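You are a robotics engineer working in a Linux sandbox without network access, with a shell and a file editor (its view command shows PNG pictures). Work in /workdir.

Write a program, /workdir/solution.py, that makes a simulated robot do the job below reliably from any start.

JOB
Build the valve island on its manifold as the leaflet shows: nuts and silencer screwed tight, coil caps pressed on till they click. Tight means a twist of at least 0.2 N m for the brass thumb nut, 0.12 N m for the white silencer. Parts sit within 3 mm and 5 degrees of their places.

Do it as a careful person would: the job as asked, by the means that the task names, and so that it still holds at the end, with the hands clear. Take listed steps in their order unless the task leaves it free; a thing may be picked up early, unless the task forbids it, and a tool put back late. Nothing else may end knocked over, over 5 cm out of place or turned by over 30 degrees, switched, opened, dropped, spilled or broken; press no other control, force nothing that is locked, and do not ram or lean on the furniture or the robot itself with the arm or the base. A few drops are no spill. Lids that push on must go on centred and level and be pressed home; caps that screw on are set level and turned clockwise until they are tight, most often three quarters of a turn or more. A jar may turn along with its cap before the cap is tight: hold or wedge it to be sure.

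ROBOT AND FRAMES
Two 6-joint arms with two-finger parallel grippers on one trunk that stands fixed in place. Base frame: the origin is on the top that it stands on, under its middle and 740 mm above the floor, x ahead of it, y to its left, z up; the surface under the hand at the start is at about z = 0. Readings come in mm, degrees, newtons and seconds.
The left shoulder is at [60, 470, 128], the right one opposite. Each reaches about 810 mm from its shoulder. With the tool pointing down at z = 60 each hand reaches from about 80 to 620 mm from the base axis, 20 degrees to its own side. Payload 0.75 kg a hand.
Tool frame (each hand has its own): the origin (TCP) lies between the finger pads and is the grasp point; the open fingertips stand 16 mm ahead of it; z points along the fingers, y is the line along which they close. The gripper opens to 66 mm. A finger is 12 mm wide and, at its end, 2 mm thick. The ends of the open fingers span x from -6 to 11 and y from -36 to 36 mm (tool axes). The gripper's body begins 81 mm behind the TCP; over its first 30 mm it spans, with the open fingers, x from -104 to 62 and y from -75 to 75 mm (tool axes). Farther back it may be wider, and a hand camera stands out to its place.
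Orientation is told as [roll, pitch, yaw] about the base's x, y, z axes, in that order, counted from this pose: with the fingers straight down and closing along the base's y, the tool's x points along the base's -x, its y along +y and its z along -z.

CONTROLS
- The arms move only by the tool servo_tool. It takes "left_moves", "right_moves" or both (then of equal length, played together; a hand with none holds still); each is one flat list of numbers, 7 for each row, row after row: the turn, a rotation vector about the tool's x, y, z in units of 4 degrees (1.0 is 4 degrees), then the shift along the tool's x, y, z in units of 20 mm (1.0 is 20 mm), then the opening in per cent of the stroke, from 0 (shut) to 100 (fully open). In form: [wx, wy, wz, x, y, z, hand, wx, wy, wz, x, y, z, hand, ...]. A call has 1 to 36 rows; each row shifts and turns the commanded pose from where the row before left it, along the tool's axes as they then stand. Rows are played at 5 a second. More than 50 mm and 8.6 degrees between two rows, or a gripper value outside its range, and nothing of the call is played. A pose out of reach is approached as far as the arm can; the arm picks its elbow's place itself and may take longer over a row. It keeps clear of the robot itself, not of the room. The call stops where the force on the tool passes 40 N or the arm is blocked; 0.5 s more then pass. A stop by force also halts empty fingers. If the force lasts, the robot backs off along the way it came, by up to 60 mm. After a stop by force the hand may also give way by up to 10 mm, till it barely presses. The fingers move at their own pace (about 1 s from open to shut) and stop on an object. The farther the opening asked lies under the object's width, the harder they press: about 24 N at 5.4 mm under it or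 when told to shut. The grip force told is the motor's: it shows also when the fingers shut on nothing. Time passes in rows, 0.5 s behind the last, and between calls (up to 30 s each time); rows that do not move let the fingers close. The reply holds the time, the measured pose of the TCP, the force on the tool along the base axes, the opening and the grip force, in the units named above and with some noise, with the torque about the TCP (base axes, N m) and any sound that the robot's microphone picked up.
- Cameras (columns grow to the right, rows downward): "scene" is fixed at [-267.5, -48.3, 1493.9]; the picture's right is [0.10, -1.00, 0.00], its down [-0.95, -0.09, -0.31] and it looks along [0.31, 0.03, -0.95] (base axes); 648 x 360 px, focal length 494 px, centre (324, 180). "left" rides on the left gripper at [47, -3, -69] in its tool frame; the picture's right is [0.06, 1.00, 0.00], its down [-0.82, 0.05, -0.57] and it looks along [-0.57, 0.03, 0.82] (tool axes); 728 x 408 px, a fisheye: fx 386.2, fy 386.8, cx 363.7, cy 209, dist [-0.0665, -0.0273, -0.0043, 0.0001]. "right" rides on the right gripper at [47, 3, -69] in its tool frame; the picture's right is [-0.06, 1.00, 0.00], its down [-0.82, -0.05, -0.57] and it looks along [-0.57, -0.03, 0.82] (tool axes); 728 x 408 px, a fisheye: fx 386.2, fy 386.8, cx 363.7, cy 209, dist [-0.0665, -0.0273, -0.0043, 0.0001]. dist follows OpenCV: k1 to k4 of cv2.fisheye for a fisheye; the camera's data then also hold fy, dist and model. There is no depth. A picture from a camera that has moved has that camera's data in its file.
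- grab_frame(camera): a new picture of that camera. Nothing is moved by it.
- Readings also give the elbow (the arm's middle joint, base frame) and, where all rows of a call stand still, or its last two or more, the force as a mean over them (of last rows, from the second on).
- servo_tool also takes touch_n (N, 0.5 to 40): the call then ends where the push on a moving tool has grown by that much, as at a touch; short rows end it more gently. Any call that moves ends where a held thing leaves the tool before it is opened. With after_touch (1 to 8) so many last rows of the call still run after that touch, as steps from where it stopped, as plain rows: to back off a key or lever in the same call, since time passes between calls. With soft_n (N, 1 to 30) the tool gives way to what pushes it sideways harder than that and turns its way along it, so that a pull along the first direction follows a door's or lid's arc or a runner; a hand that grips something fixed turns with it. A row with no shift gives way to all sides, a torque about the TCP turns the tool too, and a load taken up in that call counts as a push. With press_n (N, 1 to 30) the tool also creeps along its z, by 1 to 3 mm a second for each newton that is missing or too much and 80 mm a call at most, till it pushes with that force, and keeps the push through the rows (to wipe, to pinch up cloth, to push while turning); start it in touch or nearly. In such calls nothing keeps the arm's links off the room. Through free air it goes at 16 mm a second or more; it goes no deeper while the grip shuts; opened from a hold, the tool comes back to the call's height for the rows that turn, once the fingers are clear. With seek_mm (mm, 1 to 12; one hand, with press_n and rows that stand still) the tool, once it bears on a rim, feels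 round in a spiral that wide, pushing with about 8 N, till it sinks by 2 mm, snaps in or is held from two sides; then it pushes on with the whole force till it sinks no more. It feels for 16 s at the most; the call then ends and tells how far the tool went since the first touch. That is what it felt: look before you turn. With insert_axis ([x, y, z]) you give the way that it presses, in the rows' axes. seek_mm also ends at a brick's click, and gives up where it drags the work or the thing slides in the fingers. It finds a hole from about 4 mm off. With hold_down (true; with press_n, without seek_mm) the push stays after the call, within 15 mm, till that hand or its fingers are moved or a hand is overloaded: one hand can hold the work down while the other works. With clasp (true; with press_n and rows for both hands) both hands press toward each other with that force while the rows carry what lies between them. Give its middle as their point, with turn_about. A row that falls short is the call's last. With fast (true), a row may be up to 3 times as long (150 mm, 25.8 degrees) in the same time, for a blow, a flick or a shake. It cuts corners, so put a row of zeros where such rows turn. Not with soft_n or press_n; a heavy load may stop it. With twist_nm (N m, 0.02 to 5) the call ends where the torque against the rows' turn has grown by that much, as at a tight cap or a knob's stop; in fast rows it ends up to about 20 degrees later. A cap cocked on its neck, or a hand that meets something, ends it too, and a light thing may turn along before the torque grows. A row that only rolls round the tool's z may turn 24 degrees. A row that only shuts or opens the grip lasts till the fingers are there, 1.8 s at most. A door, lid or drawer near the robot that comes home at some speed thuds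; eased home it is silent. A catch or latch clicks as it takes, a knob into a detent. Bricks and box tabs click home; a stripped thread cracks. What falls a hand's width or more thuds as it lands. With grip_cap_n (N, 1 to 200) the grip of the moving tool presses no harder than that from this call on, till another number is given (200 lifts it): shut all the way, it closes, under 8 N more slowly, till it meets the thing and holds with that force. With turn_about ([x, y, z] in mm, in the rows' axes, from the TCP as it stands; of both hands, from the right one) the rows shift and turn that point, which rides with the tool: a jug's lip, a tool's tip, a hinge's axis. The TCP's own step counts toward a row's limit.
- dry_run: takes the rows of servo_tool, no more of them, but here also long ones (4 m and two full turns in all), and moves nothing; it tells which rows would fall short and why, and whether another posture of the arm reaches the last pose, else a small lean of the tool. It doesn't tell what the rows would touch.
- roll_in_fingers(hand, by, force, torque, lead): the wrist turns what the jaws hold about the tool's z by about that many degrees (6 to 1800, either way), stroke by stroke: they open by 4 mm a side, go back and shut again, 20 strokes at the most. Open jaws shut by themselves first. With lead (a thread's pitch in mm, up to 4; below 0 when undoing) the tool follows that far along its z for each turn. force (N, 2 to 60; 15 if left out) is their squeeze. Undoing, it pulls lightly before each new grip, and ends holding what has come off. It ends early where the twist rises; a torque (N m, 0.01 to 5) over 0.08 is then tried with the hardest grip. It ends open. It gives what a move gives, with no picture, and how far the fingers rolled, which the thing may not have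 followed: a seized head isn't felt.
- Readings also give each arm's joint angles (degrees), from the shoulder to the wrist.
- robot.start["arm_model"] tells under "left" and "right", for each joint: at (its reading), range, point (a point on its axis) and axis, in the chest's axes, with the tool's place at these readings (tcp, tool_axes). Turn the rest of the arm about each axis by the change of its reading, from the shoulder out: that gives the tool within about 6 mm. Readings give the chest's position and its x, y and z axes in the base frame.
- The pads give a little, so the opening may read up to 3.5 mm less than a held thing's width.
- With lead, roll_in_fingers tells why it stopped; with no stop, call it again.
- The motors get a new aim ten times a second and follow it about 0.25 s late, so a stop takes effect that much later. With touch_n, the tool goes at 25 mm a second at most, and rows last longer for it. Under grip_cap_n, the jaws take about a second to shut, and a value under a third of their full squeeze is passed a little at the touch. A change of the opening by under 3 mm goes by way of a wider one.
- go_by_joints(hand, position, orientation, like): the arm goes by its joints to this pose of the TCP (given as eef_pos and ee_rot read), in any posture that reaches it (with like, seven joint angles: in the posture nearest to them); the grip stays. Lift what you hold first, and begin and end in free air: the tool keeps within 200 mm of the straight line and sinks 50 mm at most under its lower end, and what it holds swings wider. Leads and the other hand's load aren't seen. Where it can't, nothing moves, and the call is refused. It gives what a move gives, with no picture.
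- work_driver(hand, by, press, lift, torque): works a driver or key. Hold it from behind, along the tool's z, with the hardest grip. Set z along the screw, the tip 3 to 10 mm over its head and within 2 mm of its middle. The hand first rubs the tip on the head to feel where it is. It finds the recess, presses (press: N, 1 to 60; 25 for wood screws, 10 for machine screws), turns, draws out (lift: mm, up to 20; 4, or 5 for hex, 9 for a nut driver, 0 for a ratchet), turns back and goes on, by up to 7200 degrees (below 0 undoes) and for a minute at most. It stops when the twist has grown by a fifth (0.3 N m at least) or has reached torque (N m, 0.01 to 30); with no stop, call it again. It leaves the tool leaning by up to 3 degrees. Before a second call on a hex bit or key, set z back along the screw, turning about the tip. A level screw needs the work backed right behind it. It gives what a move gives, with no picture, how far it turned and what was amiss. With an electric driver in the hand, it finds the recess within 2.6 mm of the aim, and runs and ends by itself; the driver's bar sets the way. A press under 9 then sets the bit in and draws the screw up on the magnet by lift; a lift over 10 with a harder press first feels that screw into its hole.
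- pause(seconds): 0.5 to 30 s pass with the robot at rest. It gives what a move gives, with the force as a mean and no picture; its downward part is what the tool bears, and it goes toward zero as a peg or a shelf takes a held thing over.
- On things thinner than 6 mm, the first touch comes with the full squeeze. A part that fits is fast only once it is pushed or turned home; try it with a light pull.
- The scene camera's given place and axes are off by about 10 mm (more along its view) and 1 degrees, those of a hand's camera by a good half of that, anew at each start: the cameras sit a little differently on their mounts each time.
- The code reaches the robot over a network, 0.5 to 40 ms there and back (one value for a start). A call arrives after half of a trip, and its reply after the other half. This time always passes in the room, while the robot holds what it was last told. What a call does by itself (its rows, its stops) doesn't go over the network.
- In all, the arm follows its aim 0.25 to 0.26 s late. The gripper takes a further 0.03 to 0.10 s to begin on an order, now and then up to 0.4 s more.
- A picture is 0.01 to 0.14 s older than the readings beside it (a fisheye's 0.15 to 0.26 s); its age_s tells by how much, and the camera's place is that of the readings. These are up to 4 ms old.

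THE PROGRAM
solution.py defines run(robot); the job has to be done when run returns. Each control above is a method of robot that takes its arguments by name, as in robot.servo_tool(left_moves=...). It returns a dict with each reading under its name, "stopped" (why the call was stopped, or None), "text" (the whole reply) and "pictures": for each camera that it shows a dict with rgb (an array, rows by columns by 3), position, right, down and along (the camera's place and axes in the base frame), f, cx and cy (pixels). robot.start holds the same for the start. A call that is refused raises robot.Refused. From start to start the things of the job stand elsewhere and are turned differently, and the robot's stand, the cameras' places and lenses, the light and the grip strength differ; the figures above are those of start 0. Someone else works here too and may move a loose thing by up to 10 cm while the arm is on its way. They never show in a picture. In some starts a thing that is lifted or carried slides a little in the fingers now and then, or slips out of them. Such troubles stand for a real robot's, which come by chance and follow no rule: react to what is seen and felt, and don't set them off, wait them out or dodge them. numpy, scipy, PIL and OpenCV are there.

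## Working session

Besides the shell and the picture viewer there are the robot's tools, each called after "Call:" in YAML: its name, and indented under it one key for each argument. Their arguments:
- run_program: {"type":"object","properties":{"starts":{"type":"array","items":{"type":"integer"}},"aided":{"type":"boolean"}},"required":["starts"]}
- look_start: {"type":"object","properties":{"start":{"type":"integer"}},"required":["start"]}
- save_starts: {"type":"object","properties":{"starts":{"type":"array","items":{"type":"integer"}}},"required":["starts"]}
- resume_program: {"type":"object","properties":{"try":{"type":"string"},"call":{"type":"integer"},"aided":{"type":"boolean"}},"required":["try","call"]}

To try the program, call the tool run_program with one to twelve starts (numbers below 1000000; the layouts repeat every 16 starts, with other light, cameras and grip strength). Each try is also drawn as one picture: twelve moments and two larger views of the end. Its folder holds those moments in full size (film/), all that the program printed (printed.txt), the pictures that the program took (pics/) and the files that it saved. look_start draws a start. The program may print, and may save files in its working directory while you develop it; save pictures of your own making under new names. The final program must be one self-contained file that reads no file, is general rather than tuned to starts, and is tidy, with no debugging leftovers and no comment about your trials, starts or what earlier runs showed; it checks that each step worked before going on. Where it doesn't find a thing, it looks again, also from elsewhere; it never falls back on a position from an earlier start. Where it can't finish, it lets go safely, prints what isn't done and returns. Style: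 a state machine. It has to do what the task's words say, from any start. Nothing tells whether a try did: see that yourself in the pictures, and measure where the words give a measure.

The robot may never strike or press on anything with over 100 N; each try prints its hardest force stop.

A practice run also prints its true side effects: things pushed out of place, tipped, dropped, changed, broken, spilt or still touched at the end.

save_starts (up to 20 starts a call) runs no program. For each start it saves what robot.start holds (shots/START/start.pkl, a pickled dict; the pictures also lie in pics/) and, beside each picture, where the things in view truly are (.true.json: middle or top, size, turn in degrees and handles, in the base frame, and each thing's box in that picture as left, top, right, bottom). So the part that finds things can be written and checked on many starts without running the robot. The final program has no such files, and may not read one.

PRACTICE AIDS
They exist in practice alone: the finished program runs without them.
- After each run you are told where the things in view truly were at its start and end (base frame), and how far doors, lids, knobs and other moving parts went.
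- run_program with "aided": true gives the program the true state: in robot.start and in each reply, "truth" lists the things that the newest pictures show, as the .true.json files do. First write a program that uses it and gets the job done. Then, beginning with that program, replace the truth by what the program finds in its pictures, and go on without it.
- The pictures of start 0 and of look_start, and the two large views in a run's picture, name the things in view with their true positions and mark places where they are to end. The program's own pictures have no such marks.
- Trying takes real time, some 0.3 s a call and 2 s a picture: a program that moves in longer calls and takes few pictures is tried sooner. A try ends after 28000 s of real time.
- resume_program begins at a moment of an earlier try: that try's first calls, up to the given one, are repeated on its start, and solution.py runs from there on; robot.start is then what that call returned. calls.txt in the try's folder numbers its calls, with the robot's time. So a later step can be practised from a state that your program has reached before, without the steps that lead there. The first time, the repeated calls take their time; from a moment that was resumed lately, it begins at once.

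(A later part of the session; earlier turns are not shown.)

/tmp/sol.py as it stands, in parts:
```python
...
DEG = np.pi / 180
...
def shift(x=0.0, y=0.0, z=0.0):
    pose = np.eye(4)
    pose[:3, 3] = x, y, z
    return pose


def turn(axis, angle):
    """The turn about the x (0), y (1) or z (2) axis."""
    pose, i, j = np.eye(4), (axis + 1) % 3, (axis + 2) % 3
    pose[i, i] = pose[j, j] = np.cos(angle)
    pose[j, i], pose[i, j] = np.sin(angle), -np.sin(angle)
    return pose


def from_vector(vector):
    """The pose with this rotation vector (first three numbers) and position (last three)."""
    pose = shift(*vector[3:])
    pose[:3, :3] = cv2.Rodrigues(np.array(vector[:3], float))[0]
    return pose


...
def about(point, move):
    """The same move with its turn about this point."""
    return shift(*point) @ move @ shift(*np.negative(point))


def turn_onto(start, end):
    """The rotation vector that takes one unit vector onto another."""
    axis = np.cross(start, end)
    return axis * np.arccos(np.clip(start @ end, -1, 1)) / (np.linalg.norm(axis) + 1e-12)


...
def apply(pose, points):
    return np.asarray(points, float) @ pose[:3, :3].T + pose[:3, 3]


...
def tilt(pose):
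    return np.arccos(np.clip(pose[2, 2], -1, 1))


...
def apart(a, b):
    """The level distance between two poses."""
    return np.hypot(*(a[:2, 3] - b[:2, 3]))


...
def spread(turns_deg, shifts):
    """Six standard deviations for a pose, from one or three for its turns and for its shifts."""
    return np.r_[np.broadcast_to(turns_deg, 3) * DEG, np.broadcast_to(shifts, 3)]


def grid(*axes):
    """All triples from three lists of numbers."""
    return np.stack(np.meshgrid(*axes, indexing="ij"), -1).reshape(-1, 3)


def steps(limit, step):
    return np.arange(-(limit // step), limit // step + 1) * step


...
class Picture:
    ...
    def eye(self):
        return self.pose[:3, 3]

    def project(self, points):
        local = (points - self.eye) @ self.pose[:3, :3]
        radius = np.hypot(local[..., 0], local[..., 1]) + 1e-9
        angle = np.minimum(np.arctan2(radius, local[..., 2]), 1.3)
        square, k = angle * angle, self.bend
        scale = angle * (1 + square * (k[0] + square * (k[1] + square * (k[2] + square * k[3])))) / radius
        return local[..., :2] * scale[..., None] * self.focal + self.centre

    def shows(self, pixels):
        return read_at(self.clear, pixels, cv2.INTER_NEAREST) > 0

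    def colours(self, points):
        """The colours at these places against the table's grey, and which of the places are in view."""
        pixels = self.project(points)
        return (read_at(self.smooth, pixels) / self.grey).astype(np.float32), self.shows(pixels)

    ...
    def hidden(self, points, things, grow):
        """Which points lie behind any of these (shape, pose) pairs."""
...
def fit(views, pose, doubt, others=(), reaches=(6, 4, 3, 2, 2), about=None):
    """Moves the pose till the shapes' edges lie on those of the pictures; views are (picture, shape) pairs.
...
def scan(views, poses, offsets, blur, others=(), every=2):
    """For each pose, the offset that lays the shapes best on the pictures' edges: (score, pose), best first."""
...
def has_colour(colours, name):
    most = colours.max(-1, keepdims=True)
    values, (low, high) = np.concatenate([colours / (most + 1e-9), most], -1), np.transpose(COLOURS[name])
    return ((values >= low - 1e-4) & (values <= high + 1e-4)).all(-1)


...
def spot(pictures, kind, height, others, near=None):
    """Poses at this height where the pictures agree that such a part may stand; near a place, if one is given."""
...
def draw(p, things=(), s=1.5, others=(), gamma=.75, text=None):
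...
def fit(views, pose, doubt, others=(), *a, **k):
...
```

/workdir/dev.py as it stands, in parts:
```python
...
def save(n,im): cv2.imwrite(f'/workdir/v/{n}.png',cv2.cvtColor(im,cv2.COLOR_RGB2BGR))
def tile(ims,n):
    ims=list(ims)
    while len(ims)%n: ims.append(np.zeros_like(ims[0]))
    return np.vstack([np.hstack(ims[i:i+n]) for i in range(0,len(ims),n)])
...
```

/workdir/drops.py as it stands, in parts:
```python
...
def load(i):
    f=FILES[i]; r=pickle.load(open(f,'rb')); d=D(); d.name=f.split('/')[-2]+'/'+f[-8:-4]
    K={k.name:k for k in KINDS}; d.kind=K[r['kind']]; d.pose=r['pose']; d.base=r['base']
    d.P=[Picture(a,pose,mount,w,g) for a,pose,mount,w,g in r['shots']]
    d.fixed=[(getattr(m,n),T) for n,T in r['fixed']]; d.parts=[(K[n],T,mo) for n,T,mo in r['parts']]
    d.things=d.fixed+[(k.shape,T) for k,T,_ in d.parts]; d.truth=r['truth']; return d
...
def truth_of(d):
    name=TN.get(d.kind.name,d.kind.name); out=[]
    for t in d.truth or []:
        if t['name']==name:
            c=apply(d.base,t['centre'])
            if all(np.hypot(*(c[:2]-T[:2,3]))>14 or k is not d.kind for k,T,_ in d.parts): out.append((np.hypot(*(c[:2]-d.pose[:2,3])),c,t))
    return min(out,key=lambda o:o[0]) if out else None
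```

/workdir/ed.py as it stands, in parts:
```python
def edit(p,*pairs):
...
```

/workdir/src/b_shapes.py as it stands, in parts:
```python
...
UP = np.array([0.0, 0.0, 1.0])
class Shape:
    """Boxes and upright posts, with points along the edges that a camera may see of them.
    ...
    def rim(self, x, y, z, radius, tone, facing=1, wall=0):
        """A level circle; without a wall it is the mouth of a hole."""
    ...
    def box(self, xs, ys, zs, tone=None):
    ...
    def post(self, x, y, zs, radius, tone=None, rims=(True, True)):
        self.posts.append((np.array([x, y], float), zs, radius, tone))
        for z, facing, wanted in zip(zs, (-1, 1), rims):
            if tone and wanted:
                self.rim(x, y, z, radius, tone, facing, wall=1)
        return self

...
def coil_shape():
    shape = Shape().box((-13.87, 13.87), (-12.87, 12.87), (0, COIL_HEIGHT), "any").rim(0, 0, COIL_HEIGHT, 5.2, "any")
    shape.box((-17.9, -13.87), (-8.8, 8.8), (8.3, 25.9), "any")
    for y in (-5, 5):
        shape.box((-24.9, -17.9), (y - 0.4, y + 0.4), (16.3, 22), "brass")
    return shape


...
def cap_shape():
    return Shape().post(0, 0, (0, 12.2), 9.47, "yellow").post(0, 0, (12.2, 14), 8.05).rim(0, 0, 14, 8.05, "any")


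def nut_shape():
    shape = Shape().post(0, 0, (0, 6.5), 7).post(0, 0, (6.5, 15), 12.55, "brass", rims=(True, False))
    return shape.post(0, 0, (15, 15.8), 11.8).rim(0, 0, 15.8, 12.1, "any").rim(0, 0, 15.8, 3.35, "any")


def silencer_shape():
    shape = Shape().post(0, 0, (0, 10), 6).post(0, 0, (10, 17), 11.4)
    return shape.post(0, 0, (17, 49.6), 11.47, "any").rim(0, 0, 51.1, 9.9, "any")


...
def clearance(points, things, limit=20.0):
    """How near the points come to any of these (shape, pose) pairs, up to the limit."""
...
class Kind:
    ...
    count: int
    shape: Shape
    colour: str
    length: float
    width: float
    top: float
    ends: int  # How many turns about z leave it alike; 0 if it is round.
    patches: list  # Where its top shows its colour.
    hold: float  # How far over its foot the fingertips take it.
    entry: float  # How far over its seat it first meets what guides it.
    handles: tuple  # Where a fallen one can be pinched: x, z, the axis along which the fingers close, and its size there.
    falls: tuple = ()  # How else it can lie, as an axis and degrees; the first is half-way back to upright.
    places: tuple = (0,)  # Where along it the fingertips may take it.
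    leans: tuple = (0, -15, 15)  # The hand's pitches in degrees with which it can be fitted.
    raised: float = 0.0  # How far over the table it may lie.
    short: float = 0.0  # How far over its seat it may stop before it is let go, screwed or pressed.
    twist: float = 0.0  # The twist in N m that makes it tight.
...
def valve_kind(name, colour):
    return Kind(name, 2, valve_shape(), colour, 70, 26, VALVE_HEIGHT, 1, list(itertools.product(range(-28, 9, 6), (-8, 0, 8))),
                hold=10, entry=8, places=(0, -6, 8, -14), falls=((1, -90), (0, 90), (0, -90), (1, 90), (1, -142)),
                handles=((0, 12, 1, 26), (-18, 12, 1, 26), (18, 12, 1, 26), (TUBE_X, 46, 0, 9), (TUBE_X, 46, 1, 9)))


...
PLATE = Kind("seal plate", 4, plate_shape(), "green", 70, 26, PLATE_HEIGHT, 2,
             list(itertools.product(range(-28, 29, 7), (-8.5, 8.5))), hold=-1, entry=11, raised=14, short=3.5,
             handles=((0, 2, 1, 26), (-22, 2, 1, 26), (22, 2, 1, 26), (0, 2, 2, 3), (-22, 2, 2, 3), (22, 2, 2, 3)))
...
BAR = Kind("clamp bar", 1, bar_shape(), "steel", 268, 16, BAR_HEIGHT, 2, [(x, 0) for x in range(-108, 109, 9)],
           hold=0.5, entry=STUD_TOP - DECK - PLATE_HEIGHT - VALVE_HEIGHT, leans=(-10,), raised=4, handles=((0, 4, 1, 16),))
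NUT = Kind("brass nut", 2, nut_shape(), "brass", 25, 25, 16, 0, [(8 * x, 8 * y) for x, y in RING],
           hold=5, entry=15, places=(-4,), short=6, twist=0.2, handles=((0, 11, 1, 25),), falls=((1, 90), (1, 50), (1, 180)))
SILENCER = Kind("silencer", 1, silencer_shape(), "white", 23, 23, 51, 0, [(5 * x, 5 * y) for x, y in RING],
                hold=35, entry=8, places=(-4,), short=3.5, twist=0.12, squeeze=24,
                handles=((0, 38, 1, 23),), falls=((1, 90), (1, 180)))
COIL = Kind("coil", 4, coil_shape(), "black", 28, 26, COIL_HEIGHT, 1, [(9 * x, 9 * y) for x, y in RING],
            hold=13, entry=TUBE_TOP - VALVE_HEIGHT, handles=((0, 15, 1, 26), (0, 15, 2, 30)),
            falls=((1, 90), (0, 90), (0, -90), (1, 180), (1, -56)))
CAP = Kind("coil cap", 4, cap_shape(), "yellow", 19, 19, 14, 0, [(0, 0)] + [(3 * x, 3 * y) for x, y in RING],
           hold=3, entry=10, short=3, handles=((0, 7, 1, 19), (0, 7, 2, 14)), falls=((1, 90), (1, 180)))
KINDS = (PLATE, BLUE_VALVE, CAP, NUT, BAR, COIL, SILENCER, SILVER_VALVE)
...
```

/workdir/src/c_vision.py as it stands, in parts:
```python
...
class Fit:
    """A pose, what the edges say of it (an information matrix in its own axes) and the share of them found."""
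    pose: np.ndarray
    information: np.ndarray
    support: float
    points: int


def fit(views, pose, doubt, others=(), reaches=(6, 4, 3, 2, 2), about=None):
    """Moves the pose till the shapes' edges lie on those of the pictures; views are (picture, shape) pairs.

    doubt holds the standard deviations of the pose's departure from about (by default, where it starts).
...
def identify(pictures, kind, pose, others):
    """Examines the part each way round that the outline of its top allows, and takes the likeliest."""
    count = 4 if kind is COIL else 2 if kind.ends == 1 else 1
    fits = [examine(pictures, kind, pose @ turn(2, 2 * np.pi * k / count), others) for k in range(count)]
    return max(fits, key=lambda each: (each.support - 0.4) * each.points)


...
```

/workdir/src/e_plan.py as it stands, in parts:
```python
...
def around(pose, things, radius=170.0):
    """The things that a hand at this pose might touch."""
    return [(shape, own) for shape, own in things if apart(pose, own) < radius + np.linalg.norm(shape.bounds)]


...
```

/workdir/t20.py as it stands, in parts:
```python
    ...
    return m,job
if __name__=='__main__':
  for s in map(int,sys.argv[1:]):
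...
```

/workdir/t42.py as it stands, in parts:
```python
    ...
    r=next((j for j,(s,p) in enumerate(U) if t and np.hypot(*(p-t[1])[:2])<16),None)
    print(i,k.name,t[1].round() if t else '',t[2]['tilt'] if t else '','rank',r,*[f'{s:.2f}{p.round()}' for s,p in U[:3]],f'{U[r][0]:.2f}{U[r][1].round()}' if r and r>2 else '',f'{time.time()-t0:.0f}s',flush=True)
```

```bash
cd /workdir && cat > fall.py <<'E'
import dataclasses
from drops import *
def attitudes(kind):
    ups=[u/np.linalg.norm(u) for u in grid(*[(0,1,-1)]*3)[1:] if (kind.ends or u[1]==0 and u[0]>=0) and (kind.ends!=2 or u[2]>=0 and tuple(u)>=(0,0,-9))]
    for up in ups:
        lie=from_vector([*(turn_onto(up,UP) if up[2]>-1 else (np.pi,0,0)),0,0,0])
        for yaw in (np.arange(0,360,15 if kind.length>50 else 22.5) if kind.ends or abs(up[2])<1 else [0]):
            yield turn(2,yaw*DEG)@lie
def middle(kind): return np.array([0,0,kind.handles[0][1]])
def share(p,kind,pose,others):
    pts=apply(pose,[(x,y,middle(kind)[2]) for x,y in kind.patches]); c,seen=p.colours(pts); seen&=~p.hidden(pts,others,0)
    return has_colour(c[seen],kind.colour).sum(),seen.sum()
def examine_fallen(pictures,kind,point,others,keep=6):
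    views=[(p,kind.shape) for p in pictures]; others=around(shift(*point),others,60); mid=middle(kind)
    r=max(9,kind.length/5); off=steps(r,r/3)
    starts=scan(views,[shift(*point)@a@shift(*-mid) for a in attitudes(kind)],grid(off,off,off),3,others,every=6)
    fits=[]
    for _,pose in starts[:keep]:
        for size in (12,6):
            turns=[about(mid,from_vector([*v*size*DEG,0,0,0])) for v in np.r_[np.zeros((1,3)),np.eye(3),-np.eye(3)]]
            for _ in range(2):
                pose=scan(views,[pose@t for t in turns],grid(*[steps(size/3,size/6)]*3),size/4,others,every=3)[0][1]
        fits.append(fit(views,pose,spread(8,5),others))
    return fits
def seeds(d):
    k=d.kind
    if k is SILENCER: k=dataclasses.replace(k,length=34,ends=2)
    S=[]
    for z in range(8,96,10):
        for s,T in spot(d.P,k,z-k.top,d.things,d.pose[:3,3]):
            top=apply(T,k.top*UP); 
            if clearance(top[None]-3*UP,d.things)<3: continue
            gap=min(top[2],clearance(top[None]-15*UP,d.things,100)+15)
            S.append((s-max(0,gap-k.top-8)/150-apart(T,d.pose)/800,top-min(k.top,23)/2*UP))
    U=[]
    for s,p in sorted(S,key=lambda s:-s[0]):
        if all(np.linalg.norm(p-q)>15 for _,q in U): U.append((s,p))
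    return U
def best_views(pictures,point,things,n=3):
    pts=point+grid(*[(-12,0,12)]*3); shown=[(p.shows(p.project(pts))&~p.hidden(pts,things,0)).mean()/np.linalg.norm(p.eye-point) for p in pictures]
    return [pictures[i] for i in np.argsort(shown)[::-1][:n] if shown[i]>.3*max(shown)]
def crop(p,k,T,others,s=3,r=110):
    im=draw(p,[(k.shape,T)],s,others); u=(p.project(apply(T,middle(k)))*s).astype(int); r=int(r*1.5); y=np.clip(u[1]-r,0,408*s-2*r); x=np.clip(u[0]-r,0,728*s-2*r); return cv2.resize(im[y:y+2*r,x:x+2*r],(240,240),interpolation=cv2.INTER_AREA)
if __name__=='__main__':
  import sys
  for i in map(int,sys.argv[1:]):
    d=load(i); t=truth_of(d); k=d.kind; t0=time.time(); R=[]
    for j,(s,p) in enumerate(seeds(d)[:4]):
        V=best_views(d.P,p,d.things)
        if not V: continue
        F=examine_fallen(V,k,p,d.things); F.sort(key=lambda f:-f.support); f=F[0]; sh=np.sum([share(v,k,f.pose,d.things) for v in V],0)
        R.append((f.support,j,f,V,sh[0]/max(sh[1],1),next((g.support for g in F if abs(g.pose[2,:3]-f.pose[2,:3]).max()>.5),0)))
    R.sort(key=lambda r:-r[0])
    print(i,k.name,t[1].round() if t else '',t[2]['tilt'] if t else '','|',*[f'#{j} s{s:.2f}/{s2:.2f} n{f.points} c{c:.2f} {apply(f.pose,middle(k)).round()} t{tilt(f.pose)/DEG:.0f} |' for s,j,f,V,c,s2 in R[:2]],f'{time.time()-t0:.0f}s',flush=True)
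    if R:
        im=crop(R[0][3][0],k,R[0][2].pose,d.things); cv2.putText(im,f'{i} {R[0][0]:.2f}',(3,14),0,.5,(255,255,0),1,cv2.LINE_AA); save(f'f{i}',im)
E
cat > sheet.py <<'E'
import sys,cv2; from dev import *
save('a',tile([cv2.imread(f'/workdir/v/f{i}.png')[...,::-1] for i in sys.argv[1:]],6))
E
(timeout 550 python3 fall.py 4 6 10 12 14 21 22 26 29 38 39 40 41 > /tmp/a.txt &) ; timeout 550 python3 fall.py 43 44 45 47 48 50 52 53 56 58 61 63 64 > /tmp/b.txt; sleep 20; cat /tmp/a.txt /tmp/b.txt
```

```text
4 seal plate [-86. -19.  17.] 28 | #1 s1.00/0.00 n28 c0.00 [-0. 24. 31.] t6 | #0 s1.00/0.35 n248 c0.00 [  1. -24.  34.] t7 | 33s
6 seal plate [ 17. 111.  44.] 90 | #0 s0.87/0.85 n756 c1.00 [  3. 105.  44.] t90 | #1 s0.85/0.85 n756 c1.00 [  3. 104.  44.] t89 | 19s
10 seal plate [ 37. 371.  12.] 18 | #0 s0.91/0.91 n1081 c1.00 [ 27. 364.  12.] t18 | #3 s0.89/0.45 n883 c1.00 [-53. 209.   1.] t2 | 33s
12 blue valve [-68. 111.  40.] 17 | #1 s0.85/0.46 n1191 c0.93 [-87. 105.  23.] t17 | #0 s0.84/0.77 n1271 c0.95 [-87. 106.  23.] t17 | 72s
14 silver valve [  3. 231.  32.] 9 | #0 s0.74/0.71 n1511 c1.00 [-12. 225.  14.] t9 | #3 s0.68/0.43 n1134 c1.00 [-12. 225.  14.] t170 | 67s
21 brass nut   | #0 s0.99/0.89 n285 c1.00 [  15. -102.   41.] t179 | #3 s0.98/0.88 n285 c1.00 [  15. -102.   41.] t177 | 18s
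22 silencer   | #0 s0.76/0.00 n375 c1.00 [-139. -349.   12.] t104 | #2 s0.76/0.45 n376 c1.00 [-139. -349.   12.] t104 | 22s
26 coil [  86. -198.   13.] 90 | #1 s0.89/0.70 n963 c0.65 [  91. -196.   13.] t90 | #3 s0.89/0.70 n963 c0.65 [  91. -196.   13.] t90 | 64s
29 coil [-1. 25. 52.] 90 | #2 s0.76/0.72 n457 c0.74 [  95. -197.   11.] t103 | #1 s0.65/0.56 n419 c1.00 [-177.   25.   10.] t88 | 53s
38 silencer   | #3 s0.91/0.56 n489 c1.00 [  36. -176.   11.] t91 | #0 s0.91/0.44 n487 c1.00 [  36. -176.   11.] t91 | 23s
39 coil [  18. -113.   49.] 0 | #3 s0.76/0.62 n106 c0.00 [-41.  -2.  13.] t80 | #2 s0.66/0.44 n153 c0.00 [ -2. -24.  40.] t122 | 52s
43 coil cap [  43. -127.   44.] 90 | #3 s0.86/0.75 n261 c1.00 [-89.  -3.   9.] t89 | #1 s0.68/0.68 n224 c1.00 [-90.  -2.   6.] t153 | 22s
44 coil cap [  8. -95.  64.] 152 | #0 s0.95/0.94 n305 c0.74 [ -4. -93.  62.] t152 | #2 s0.86/0.69 n303 c0.96 [ -4. -93.  62.] t157 | 19s
45 seal plate [ -9. -12.  41.] 38 | #1 s1.00/1.00 n20 c0.00 [-1. 25. 26.] t18 | #3 s1.00/1.00 n4 c0.00 [ 0. 71. 27.] t14 | 31s
47 silver valve [-129.   55.   28.] 90 | #0 s0.85/0.78 n1191 c0.90 [-120.   31.   29.] t90 | #1 s0.80/0.70 n911 c0.89 [-120.   31.   29.] t90 | 81s
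48 blue valve [-12. -22.  44.] 90 | #2 s0.92/0.88 n125 c0.00 [ 2. 74. 46.] t3 | #1 s0.75/0.69 n1155 c0.49 [ -1. -47.  44.] t90 | 79s
50 brass nut   | #3 s0.77/0.41 n271 c1.00 [-65.  96.  14.] t83 | #0 s0.69/0.55 n454 c1.00 [-65.  96.  12.] t90 | 15s
52 brass nut [-53. 102.  14.] 90 | #0 s0.82/0.77 n257 c1.00 [-232.   34.    7.] t177 | #2 s0.82/0.78 n257 c1.00 [-232.   34.    7.] t177 | 18s
53 silencer   | #0 s0.83/0.55 n418 c1.00 [  47. -234.   11.] t90 | #1 s0.83/0.55 n418 c1.00 [  47. -234.   11.] t90 | 24s
56 coil [-28. -91.  46.] 0 | #0 s0.70/0.58 n214 c0.00 [-44.  39.  14.] t107 | #3 s0.58/0.56 n309 c0.00 [-47.  33.  15.] t64 | 58s
58 coil [ 59. -52.  14.] 180 | #1 s0.77/0.71 n687 c1.00 [ 71. -63.  15.] t90 | #3 s0.77/0.43 n687 c1.00 [ 71. -63.  15.] t90 | 57s
61 coil cap [  58. -128.    8.] 87 | #0 s0.80/0.54 n340 c1.00 [  66. -133.    9.] t97 | #3 s0.72/0.65 n173 c0.00 [ -85. -309.    7.] t18 | 17s
63 coil cap [-78.  33.  34.] 89 | #3 s0.75/0.73 n192 c0.83 [  66. -136.    5.] t170 | #1 s0.73/0.67 n255 c0.89 [  65. -134.    8.] t93 | 15s
64 coil cap [  58. -128.    8.] 87 | #3 s0.89/0.63 n303 c1.00 [  66. -135.    8.] t87 | #0 s0.88/0.67 n303 c1.00 [  66. -135.    8.] t87 | 17s
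```

```bash
cd /workdir && sleep 30; cat /tmp/a.txt | tail -2; python3 sheet.py 4 6 10 12 14 21 22 26 29 38 39 40 41 43 44 45 47 48 50 52 53 56 58 61
```

```text
39 coil [  18. -113.   49.] 0 | #3 s0.76/0.62 n106 c0.00 [-41.  -2.  13.] t80 | #2 s0.66/0.44 n153 c0.00 [ -2. -24.  40.] t122 | 52s
40 coil [   2. -231.   22.] 90 | #0 s0.84/0.00 n789 c0.71 [  -9. -229.   14.] t90 | #1 s0.84/0.00 n789 c0.71 [  -9. -229.   14.] t90 | 64s[ WARN:0@0.059] global loadsave.cpp:275 findDecoder imread_('/workdir/v/f41.png'): can't open/read file: check file path/integrity
Traceback (most recent call last):
  File "/workdir/sheet.py", line 2, in <module>
    save('a',tile([cv2.imread(f'/workdir/v/f{i}.png')[...,::-1] for i in sys.argv[1:]],6))
                   ~~~~~~~~~~~~~~~~~~~~~~~~~~~~~~~~~~^^^^^^^^^^
TypeError: 'NoneType' object is not subscriptable
```

View /workdir/v/a.png

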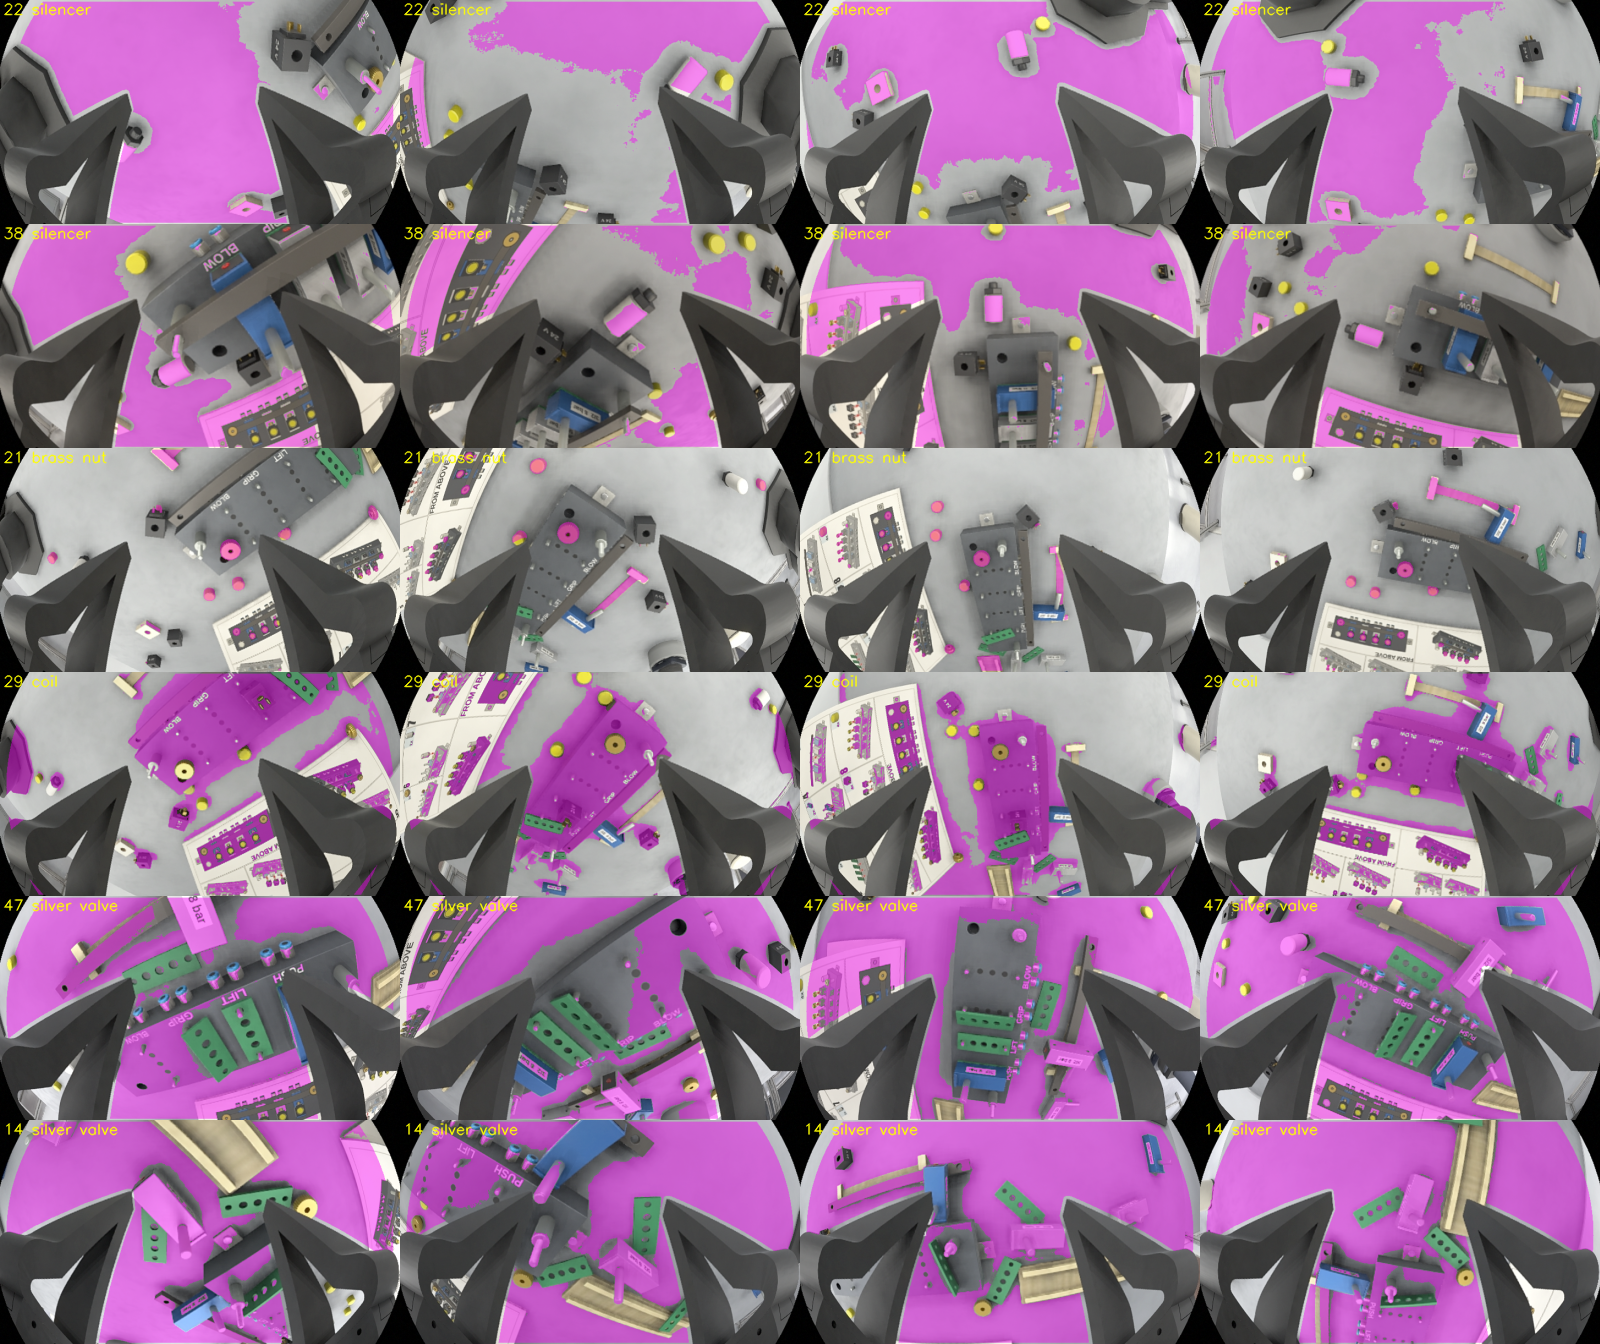

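```bash
cd /workdir && python3 sheet.py 4 6 10 12 14 21 22 26 29 38 39 40 43 44 45 47 48 50 52 53 56 58 61 64
```

```text
(no output)
```

View /workdir/v/a.png

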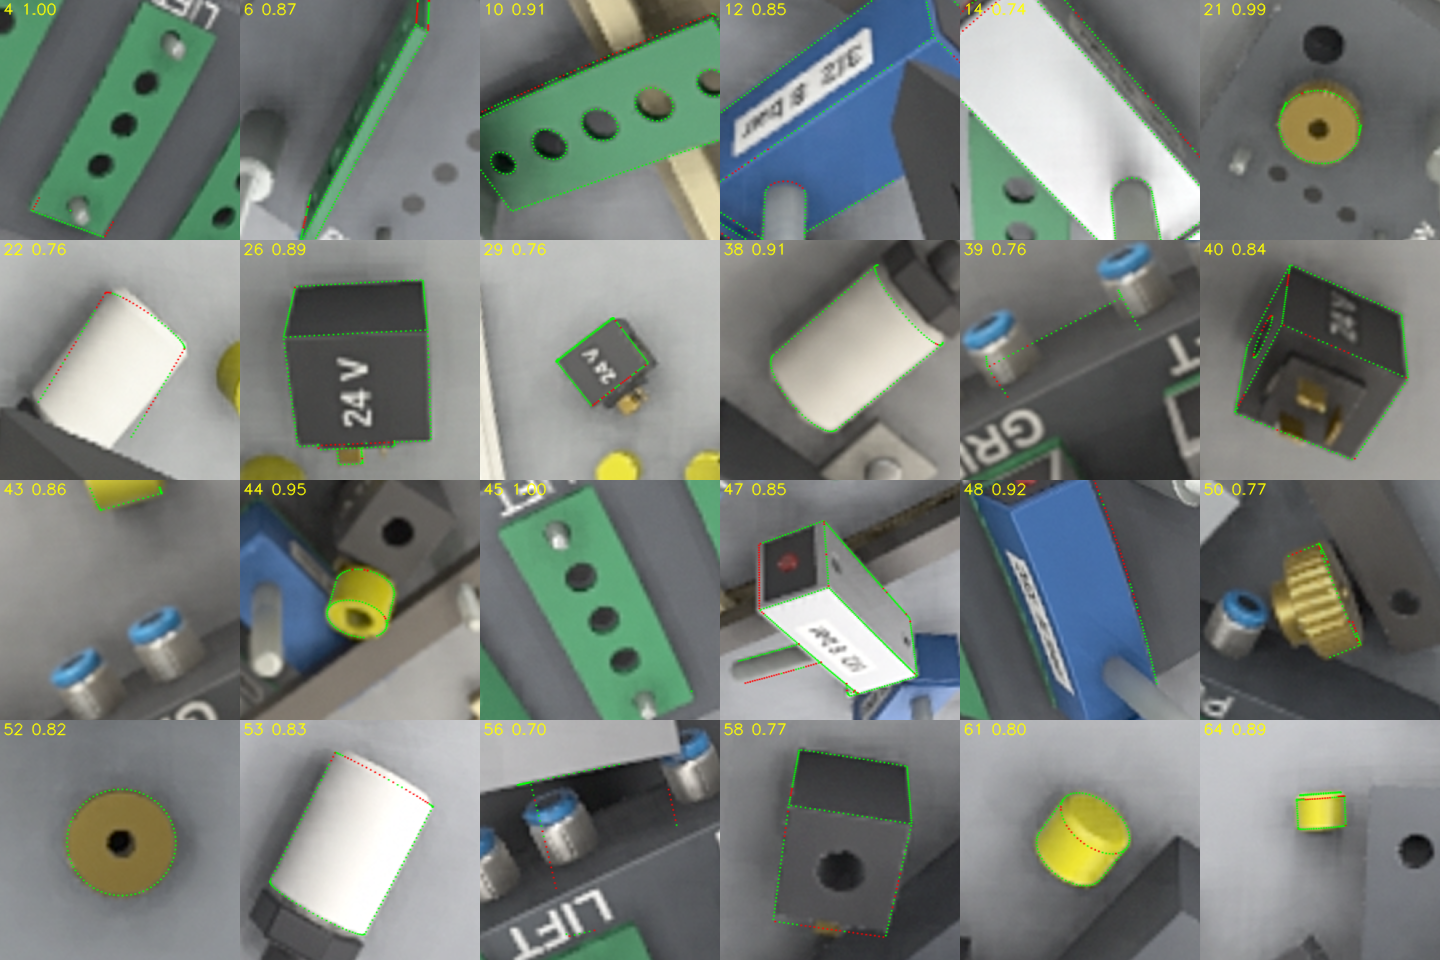

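```bash
cd /workdir && python3 - <<'E'
from ed import edit
edit('b_shapes.py',
("""    shape.box((-17.9, -13.87), (-8.8, 8.8), (8.3, 25.9), "any")
""","""    shape.rim(0, 0, 0, 5.2, "any", facing=-1).box((-17.9, -13.87), (-8.8, 8.8), (8.3, 25.9), "any")
    shape.box((-24.9, -17.9), (-2.8, 2.8), (11.6, 12.4), "brass")
"""),
("""    return Shape().post(0, 0, (0, 12.2), 9.47, "yellow").post(0, 0, (12.2, 14), 8.05).rim(0, 0, 14, 8.05, "any")
""","""    shape = Shape().post(0, 0, (0, 12.2), 9.47, "yellow").post(0, 0, (12.2, 14), 8.05)
    return shape.rim(0, 0, 14, 8.05, "any").rim(0, 0, 0, 4.8, "any", facing=-1)
"""),
("""Shape().post(0, 0, (0, 6.5), 7).post(0, 0, (6.5, 15)""","""Shape().post(0, 0, (0, 6.5), 7, "any", rims=(True, False)).post(0, 0, (6.5, 15)"""),
("""Shape().post(0, 0, (0, 10), 6).post(0, 0, (10, 17), 11.4)""","""Shape().post(0, 0, (0, 10), 6, "dark", rims=(True, False)).post(0, 0, (10, 17), 11.4)"""),
("""    hold: float  # How far""","""    middle: float  # How far over its foot the middle of its main body is.
    hold: float  # How far"""),
("                hold=10, entry=8,","                middle=11.5, hold=10, entry=8,"),
("(-8.5, 8.5))), hold=-1,","(-8.5, 8.5))), middle=2, hold=-1,"),
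("           hold=0.5,","           middle=4, hold=0.5,"),
("           hold=5, entry=15","           middle=11, hold=5, entry=15"),
("                hold=35,","                middle=34, hold=35,"),
("            hold=13,","            middle=15, hold=13,"),
("           hold=3, entry=10","           middle=7, hold=3, entry=10"),
)
edit('c_vision.py',
('''    support: float
    points: int
''','''    support: float
    points: int

    @property
    def evidence(self):
        return (self.support - 0.4) * self.points
'''),
("key=lambda each: (each.support - 0.4) * each.points)","key=lambda each: each.evidence)"))
E
cat > fall.py <<'E'
import dataclasses
from drops import *
QUARTERS = [from_vector([*v, 0, 0, 0]) for v in Rotation.create_group("O").as_rotvec()]
def settle(views, kind, pose, others):
    middle = kind.middle * UP
    for size in (12, 12, 6, 6):
        turns = [about(middle, turn(axis, angle * DEG)) for axis, angle in ((0, 0), *itertools.product(range(3), (-size, size)))]
        pose = scan(views, [pose @ each for each in turns], grid(*[steps(size / 3, size / 6)] * 3), size / 4, others, every=4)[0][1]
    return fit(views, pose, spread(8, 5), others)
def examine_fallen(pictures,kind,seed,others,slanted):
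    views=[(p,kind.shape) for p in pictures]; others=around(seed,others,60); middle=kind.middle*UP
    rolls=range(0,180 if kind is PLATE else 90 if kind.ends else 1,30)
    turns=grid(steps(179,15 if kind.length>50 else 22),(0,25,50,90),rolls) if slanted else [(0,0 if kind.ends else 90,0),(90,0 if kind.ends else 90,0),(0,0,0)]
    poses=[seed@about(middle,turn(2,a*DEG)@turn(1,b*DEG)@turn(0,c*DEG)) for a,b,c in turns]
    r=max(9,kind.length/5); off=steps(r,r/3)
    starts=scan(views,poses,grid(off,off,off),3,others,every=6)
    best=max((settle(views,kind,pose,others) for _,pose in starts[:4 if slanted else 1]),key=lambda f:f.evidence)
    if best.support>.4:
        size=np.array([kind.length,kind.width,kind.top]); F=[]
        for q in QUARTERS:
            if np.abs(np.abs(q[:3,:3])@size-size).max()<4.5 and (kind.ends or q[0,0]>.9):
                F.append(fit(views,best.pose@about(middle,q),spread(5,4),others))
        F.sort(key=lambda f:-f.evidence); best=F[0]; best.second=F[1].evidence
    best.share=np.sum([share(v,kind,best.pose,others) for v in pictures],0); best.share=best.share[0]/max(best.share[1],len(kind.patches)*.5)
    return best
def share(p,kind,pose,others):
    pts=apply(pose,[(x,y,kind.middle) for x,y in kind.patches]); c,seen=p.colours(pts); seen&=~p.hidden(pts,others,0)
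    return has_colour(c[seen],kind.colour).sum(),seen.sum()
def seeds(d):
    k=d.kind
    if k is SILENCER: k=dataclasses.replace(k,length=34,ends=2)
    S=[]
    for z in range(8,96,10):
        for s,T in spot(d.P,k,z-k.top,d.things,d.pose[:3,3]):
            top=apply(T,k.top*UP); 
            if clearance(top[None]-3*UP,d.things)<3: continue
            gap=min(top[2],clearance(top[None]-15*UP,d.things,100)+15)
            S.append((s-max(0,gap-min(k.top,30)-8)/100-apart(T,d.pose)/600,shift(z=k.top-min(k.top,23)/2-k.middle)@T))
    U=[]
    for s,T in sorted(S,key=lambda s:-s[0]):
        if all(np.linalg.norm((T-q)[:3,3])>15 for _,q in U): U.append((s,T))
    return U
def best_views(pictures,point,things,n=3):
    pts=point+grid(*[(-12,0,12)]*3); shown=[(p.shows(p.project(pts))&~p.hidden(pts,things,0)).mean()/np.linalg.norm(p.eye-point) for p in pictures]
    return [pictures[i] for i in np.argsort(shown)[::-1][:n] if shown[i]>.3*max(shown)]
def crop(p,k,T,others,s=3):
    im=draw(p,[(k.shape,T)],s,others); c=apply(T,k.middle*UP); u=(p.project(c)*s).astype(int); r=int(min(600,s*386*(max(k.length,k.top)*.6+12)/np.linalg.norm(p.eye-c))); y=np.clip(u[1]-r,0,408*s-2*r); x=np.clip(u[0]-r,0,728*s-2*r); return cv2.resize(im[y:y+2*r,x:x+2*r],(240,240),interpolation=cv2.INTER_AREA)
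if __name__=='__main__':
  import sys
  for i in map(int,sys.argv[1:]):
    d=load(i); t=truth_of(d); k=d.kind; t0=time.time(); R=[]; S=seeds(d)
    for slanted,n in ((False,12),(True,4)):
      for j,(s,T) in enumerate(S[:n]):
        V=best_views(d.P,apply(T,k.middle*UP),d.things)
        if not V or any(r[2].support*min(1,r[2].share/.4)>.7 and r[2].points>200 for r in R): continue
        f=examine_fallen(V,k,T,d.things,slanted); R.append((f.evidence*min(1,f.share/.4),f'{j}{"s"*slanted}',f,V))
    R.sort(key=lambda r:-r[0])
    print(i,k.name,t[1].round() if t else '',t[2]['tilt'] if t else '','|',*[f'#{j} s{f.support:.2f} e{f.evidence:.0f}/{getattr(f,"second",0):.0f} n{f.points} c{f.share:.2f} {apply(f.pose,k.middle*UP).round()} t{tilt(f.pose)/DEG:.0f} |' for s,j,f,V in R[:2]],f'{time.time()-t0:.0f}s',flush=True)
    if R:
        im=crop(R[0][3][0],k,R[0][2].pose,d.things); cv2.putText(im,f'{i} {R[0][2].support:.2f}',(3,14),0,.5,(255,255,0),1,cv2.LINE_AA); save(f'f{i}',im)
E
timeout 550 python3 fall.py 4 6 10 12 14 21 22 26 29 38 39 40 41 > /tmp/a.txt & timeout 550 python3 fall.py 43 44 45 47 48 50 52 53 56 58 61 63 64 > /tmp/b.txt; wait; cat /tmp/a.txt /tmp/b.txt;  python3 sheet.py 4 6 10 12 14 21 22 26 29 38 39 40 41 43 44 45 47 48 50 52 53 56 58 61
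```

```text
4 seal plate [-86. -19.  17.] 28 | #11 s0.76 e305/305 n842 c1.00 [ 1. 71. 36.] t1 | #2 s0.65 e303/302 n1190 c0.87 [-63. -24.  23.] t25 | 16s
6 seal plate [ 17. 111.  44.] 90 | #0s s0.85 e398/397 n874 c1.00 [  3. 105.  44.] t90 | #1 s0.49 e74/73 n801 c0.36 [  0. 115.  55.] t158 | 16s
10 seal plate [ 37. 371.  12.] 18 | #0 s0.91 e551/546 n1081 c1.00 [ 27. 364.  12.] t18 | 4s
12 blue valve [-68. 111.  40.] 17 | #0 s0.85 e567/368 n1268 c0.89 [-87. 105.  22.] t17 | 5s
14 silver valve [  3. 231.  32.] 9 | #2 s0.74 e519/368 n1510 c1.00 [-12. 225.  14.] t9 | #0 s0.62 e248/243 n1132 c0.98 [-10. 225.  11.] t179 | 8s
21 brass nut   | #0 s0.89 e222/125 n451 c1.00 [  15. -102.   41.] t3 | 4s
22 silencer   | #0 s0.71 e176/129 n578 c1.00 [-138. -345.   12.] t89 | 6s
26 coil [  86. -198.   13.] 90 | #0s s0.43 e44/44 n1271 c0.75 [  94. -194.   13.] t125 | #1s s0.43 e44/44 n1271 c0.75 [  94. -194.   13.] t125 | 62s
29 coil [-1. 25. 52.] 90 | #4 s0.78 e483/253 n1256 c0.77 [  91. -196.   12.] t90 | #1 s0.63 e164/161 n706 c1.00 [-173.   19.   21.] t93 | 14s
38 silencer   | #0 s0.85 e274/211 n609 c1.00 [  35. -180.   11.] t90 | 7s
39 coil [  18. -113.   49.] 0 | #3s s0.49 e26/24 n279 c1.00 [-34.  -8.  44.] t95 | #5 s0.45 e24/16 n460 c0.83 [  0. -98.  44.] t176 | 57s
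40 coil [   2. -231.   22.] 90 | #1 s0.72 e507/351 n1594 c0.71 [  -9. -229.   14.] t90 | #0 s0.37 e-36/0 n1053 c0.88 [  -9. -228.   14.] t26 | 9s
41 coil cap [32. 49. 41.] 90 | #1 s0.72 e71/58 n224 c1.00 [22. 46. 40.] t89 | #0 s0.63 e46/35 n201 c0.94 [22. 48. 40.] t157 | 5s
43 coil cap [  43. -127.   44.] 90 | #3s s0.59 e71/52 n369 c1.00 [-89.  -4.   9.] t8 | #1s s0.59 e66/62 n349 c1.00 [-89.  -3.   8.] t14 | 23s
44 coil cap [  8. -95.  64.] 152 | #0 s0.95 e216/93 n392 c0.74 [ -4. -93.  62.] t154 | 4s
45 seal plate [ -9. -12.  41.] 38 | #0 s0.91 e638/638 n1243 c1.00 [  1. -19.  41.] t38 | 4s
47 silver valve [-129.   55.   28.] 90 | #0 s0.85 e541/488 n1194 c0.90 [-120.   31.   29.] t90 | 6s
48 blue valve [-12. -22.  44.] 90 | #1s s0.75 e405/302 n1155 c0.56 [ -0. -47.  44.] t90 | #5 s0.56 e165/67 n1022 c0.67 [-16.  65.  59.] t107 | 46s
50 brass nut   | #0s s0.67 e140/16 n524 c1.00 [-65.  97.  13.] t91 | #1s s0.67 e140/16 n524 c1.00 [-65.  97.  13.] t91 | 28s
52 brass nut [-53. 102.  14.] 90 | #0 s0.76 e160/57 n440 c1.00 [-232.   34.    7.] t1 | 3s
53 silencer   | #0 s0.70 e173/165 n567 c0.92 [  45. -230.   11.] t89 | 7s
56 coil [-28. -91.  46.] 0 | #7 s0.79 e368/211 n945 c1.00 [-13. -96.  47.] t0 | #1 s0.48 e42/34 n541 c0.67 [-47.  24.  26.] t29 | 20s
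58 coil [ 59. -52.  14.] 180 | #0 s0.86 e461/314 n999 c1.00 [ 71. -63.  15.] t179 | 7s
61 coil cap [  58. -128.    8.] 87 | #1s s0.58 e78/72 n448 c1.00 [  66. -134.    9.] t18 | #0 s0.54 e70/40 n489 c1.00 [  65. -133.    8.] t16 | 21s
63 coil cap [-78.  33.  34.] 89 | #1 s0.72 e84/83 n261 c0.83 [  65. -134.    8.] t87 | #0 s0.61 e81/60 n389 c1.00 [-92.  26.  31.] t1 | 4s
64 coil cap [  58. -128.    8.] 87 | #0 s0.84 e160/101 n365 c1.00 [  66. -135.    8.] t87 | 3s
```

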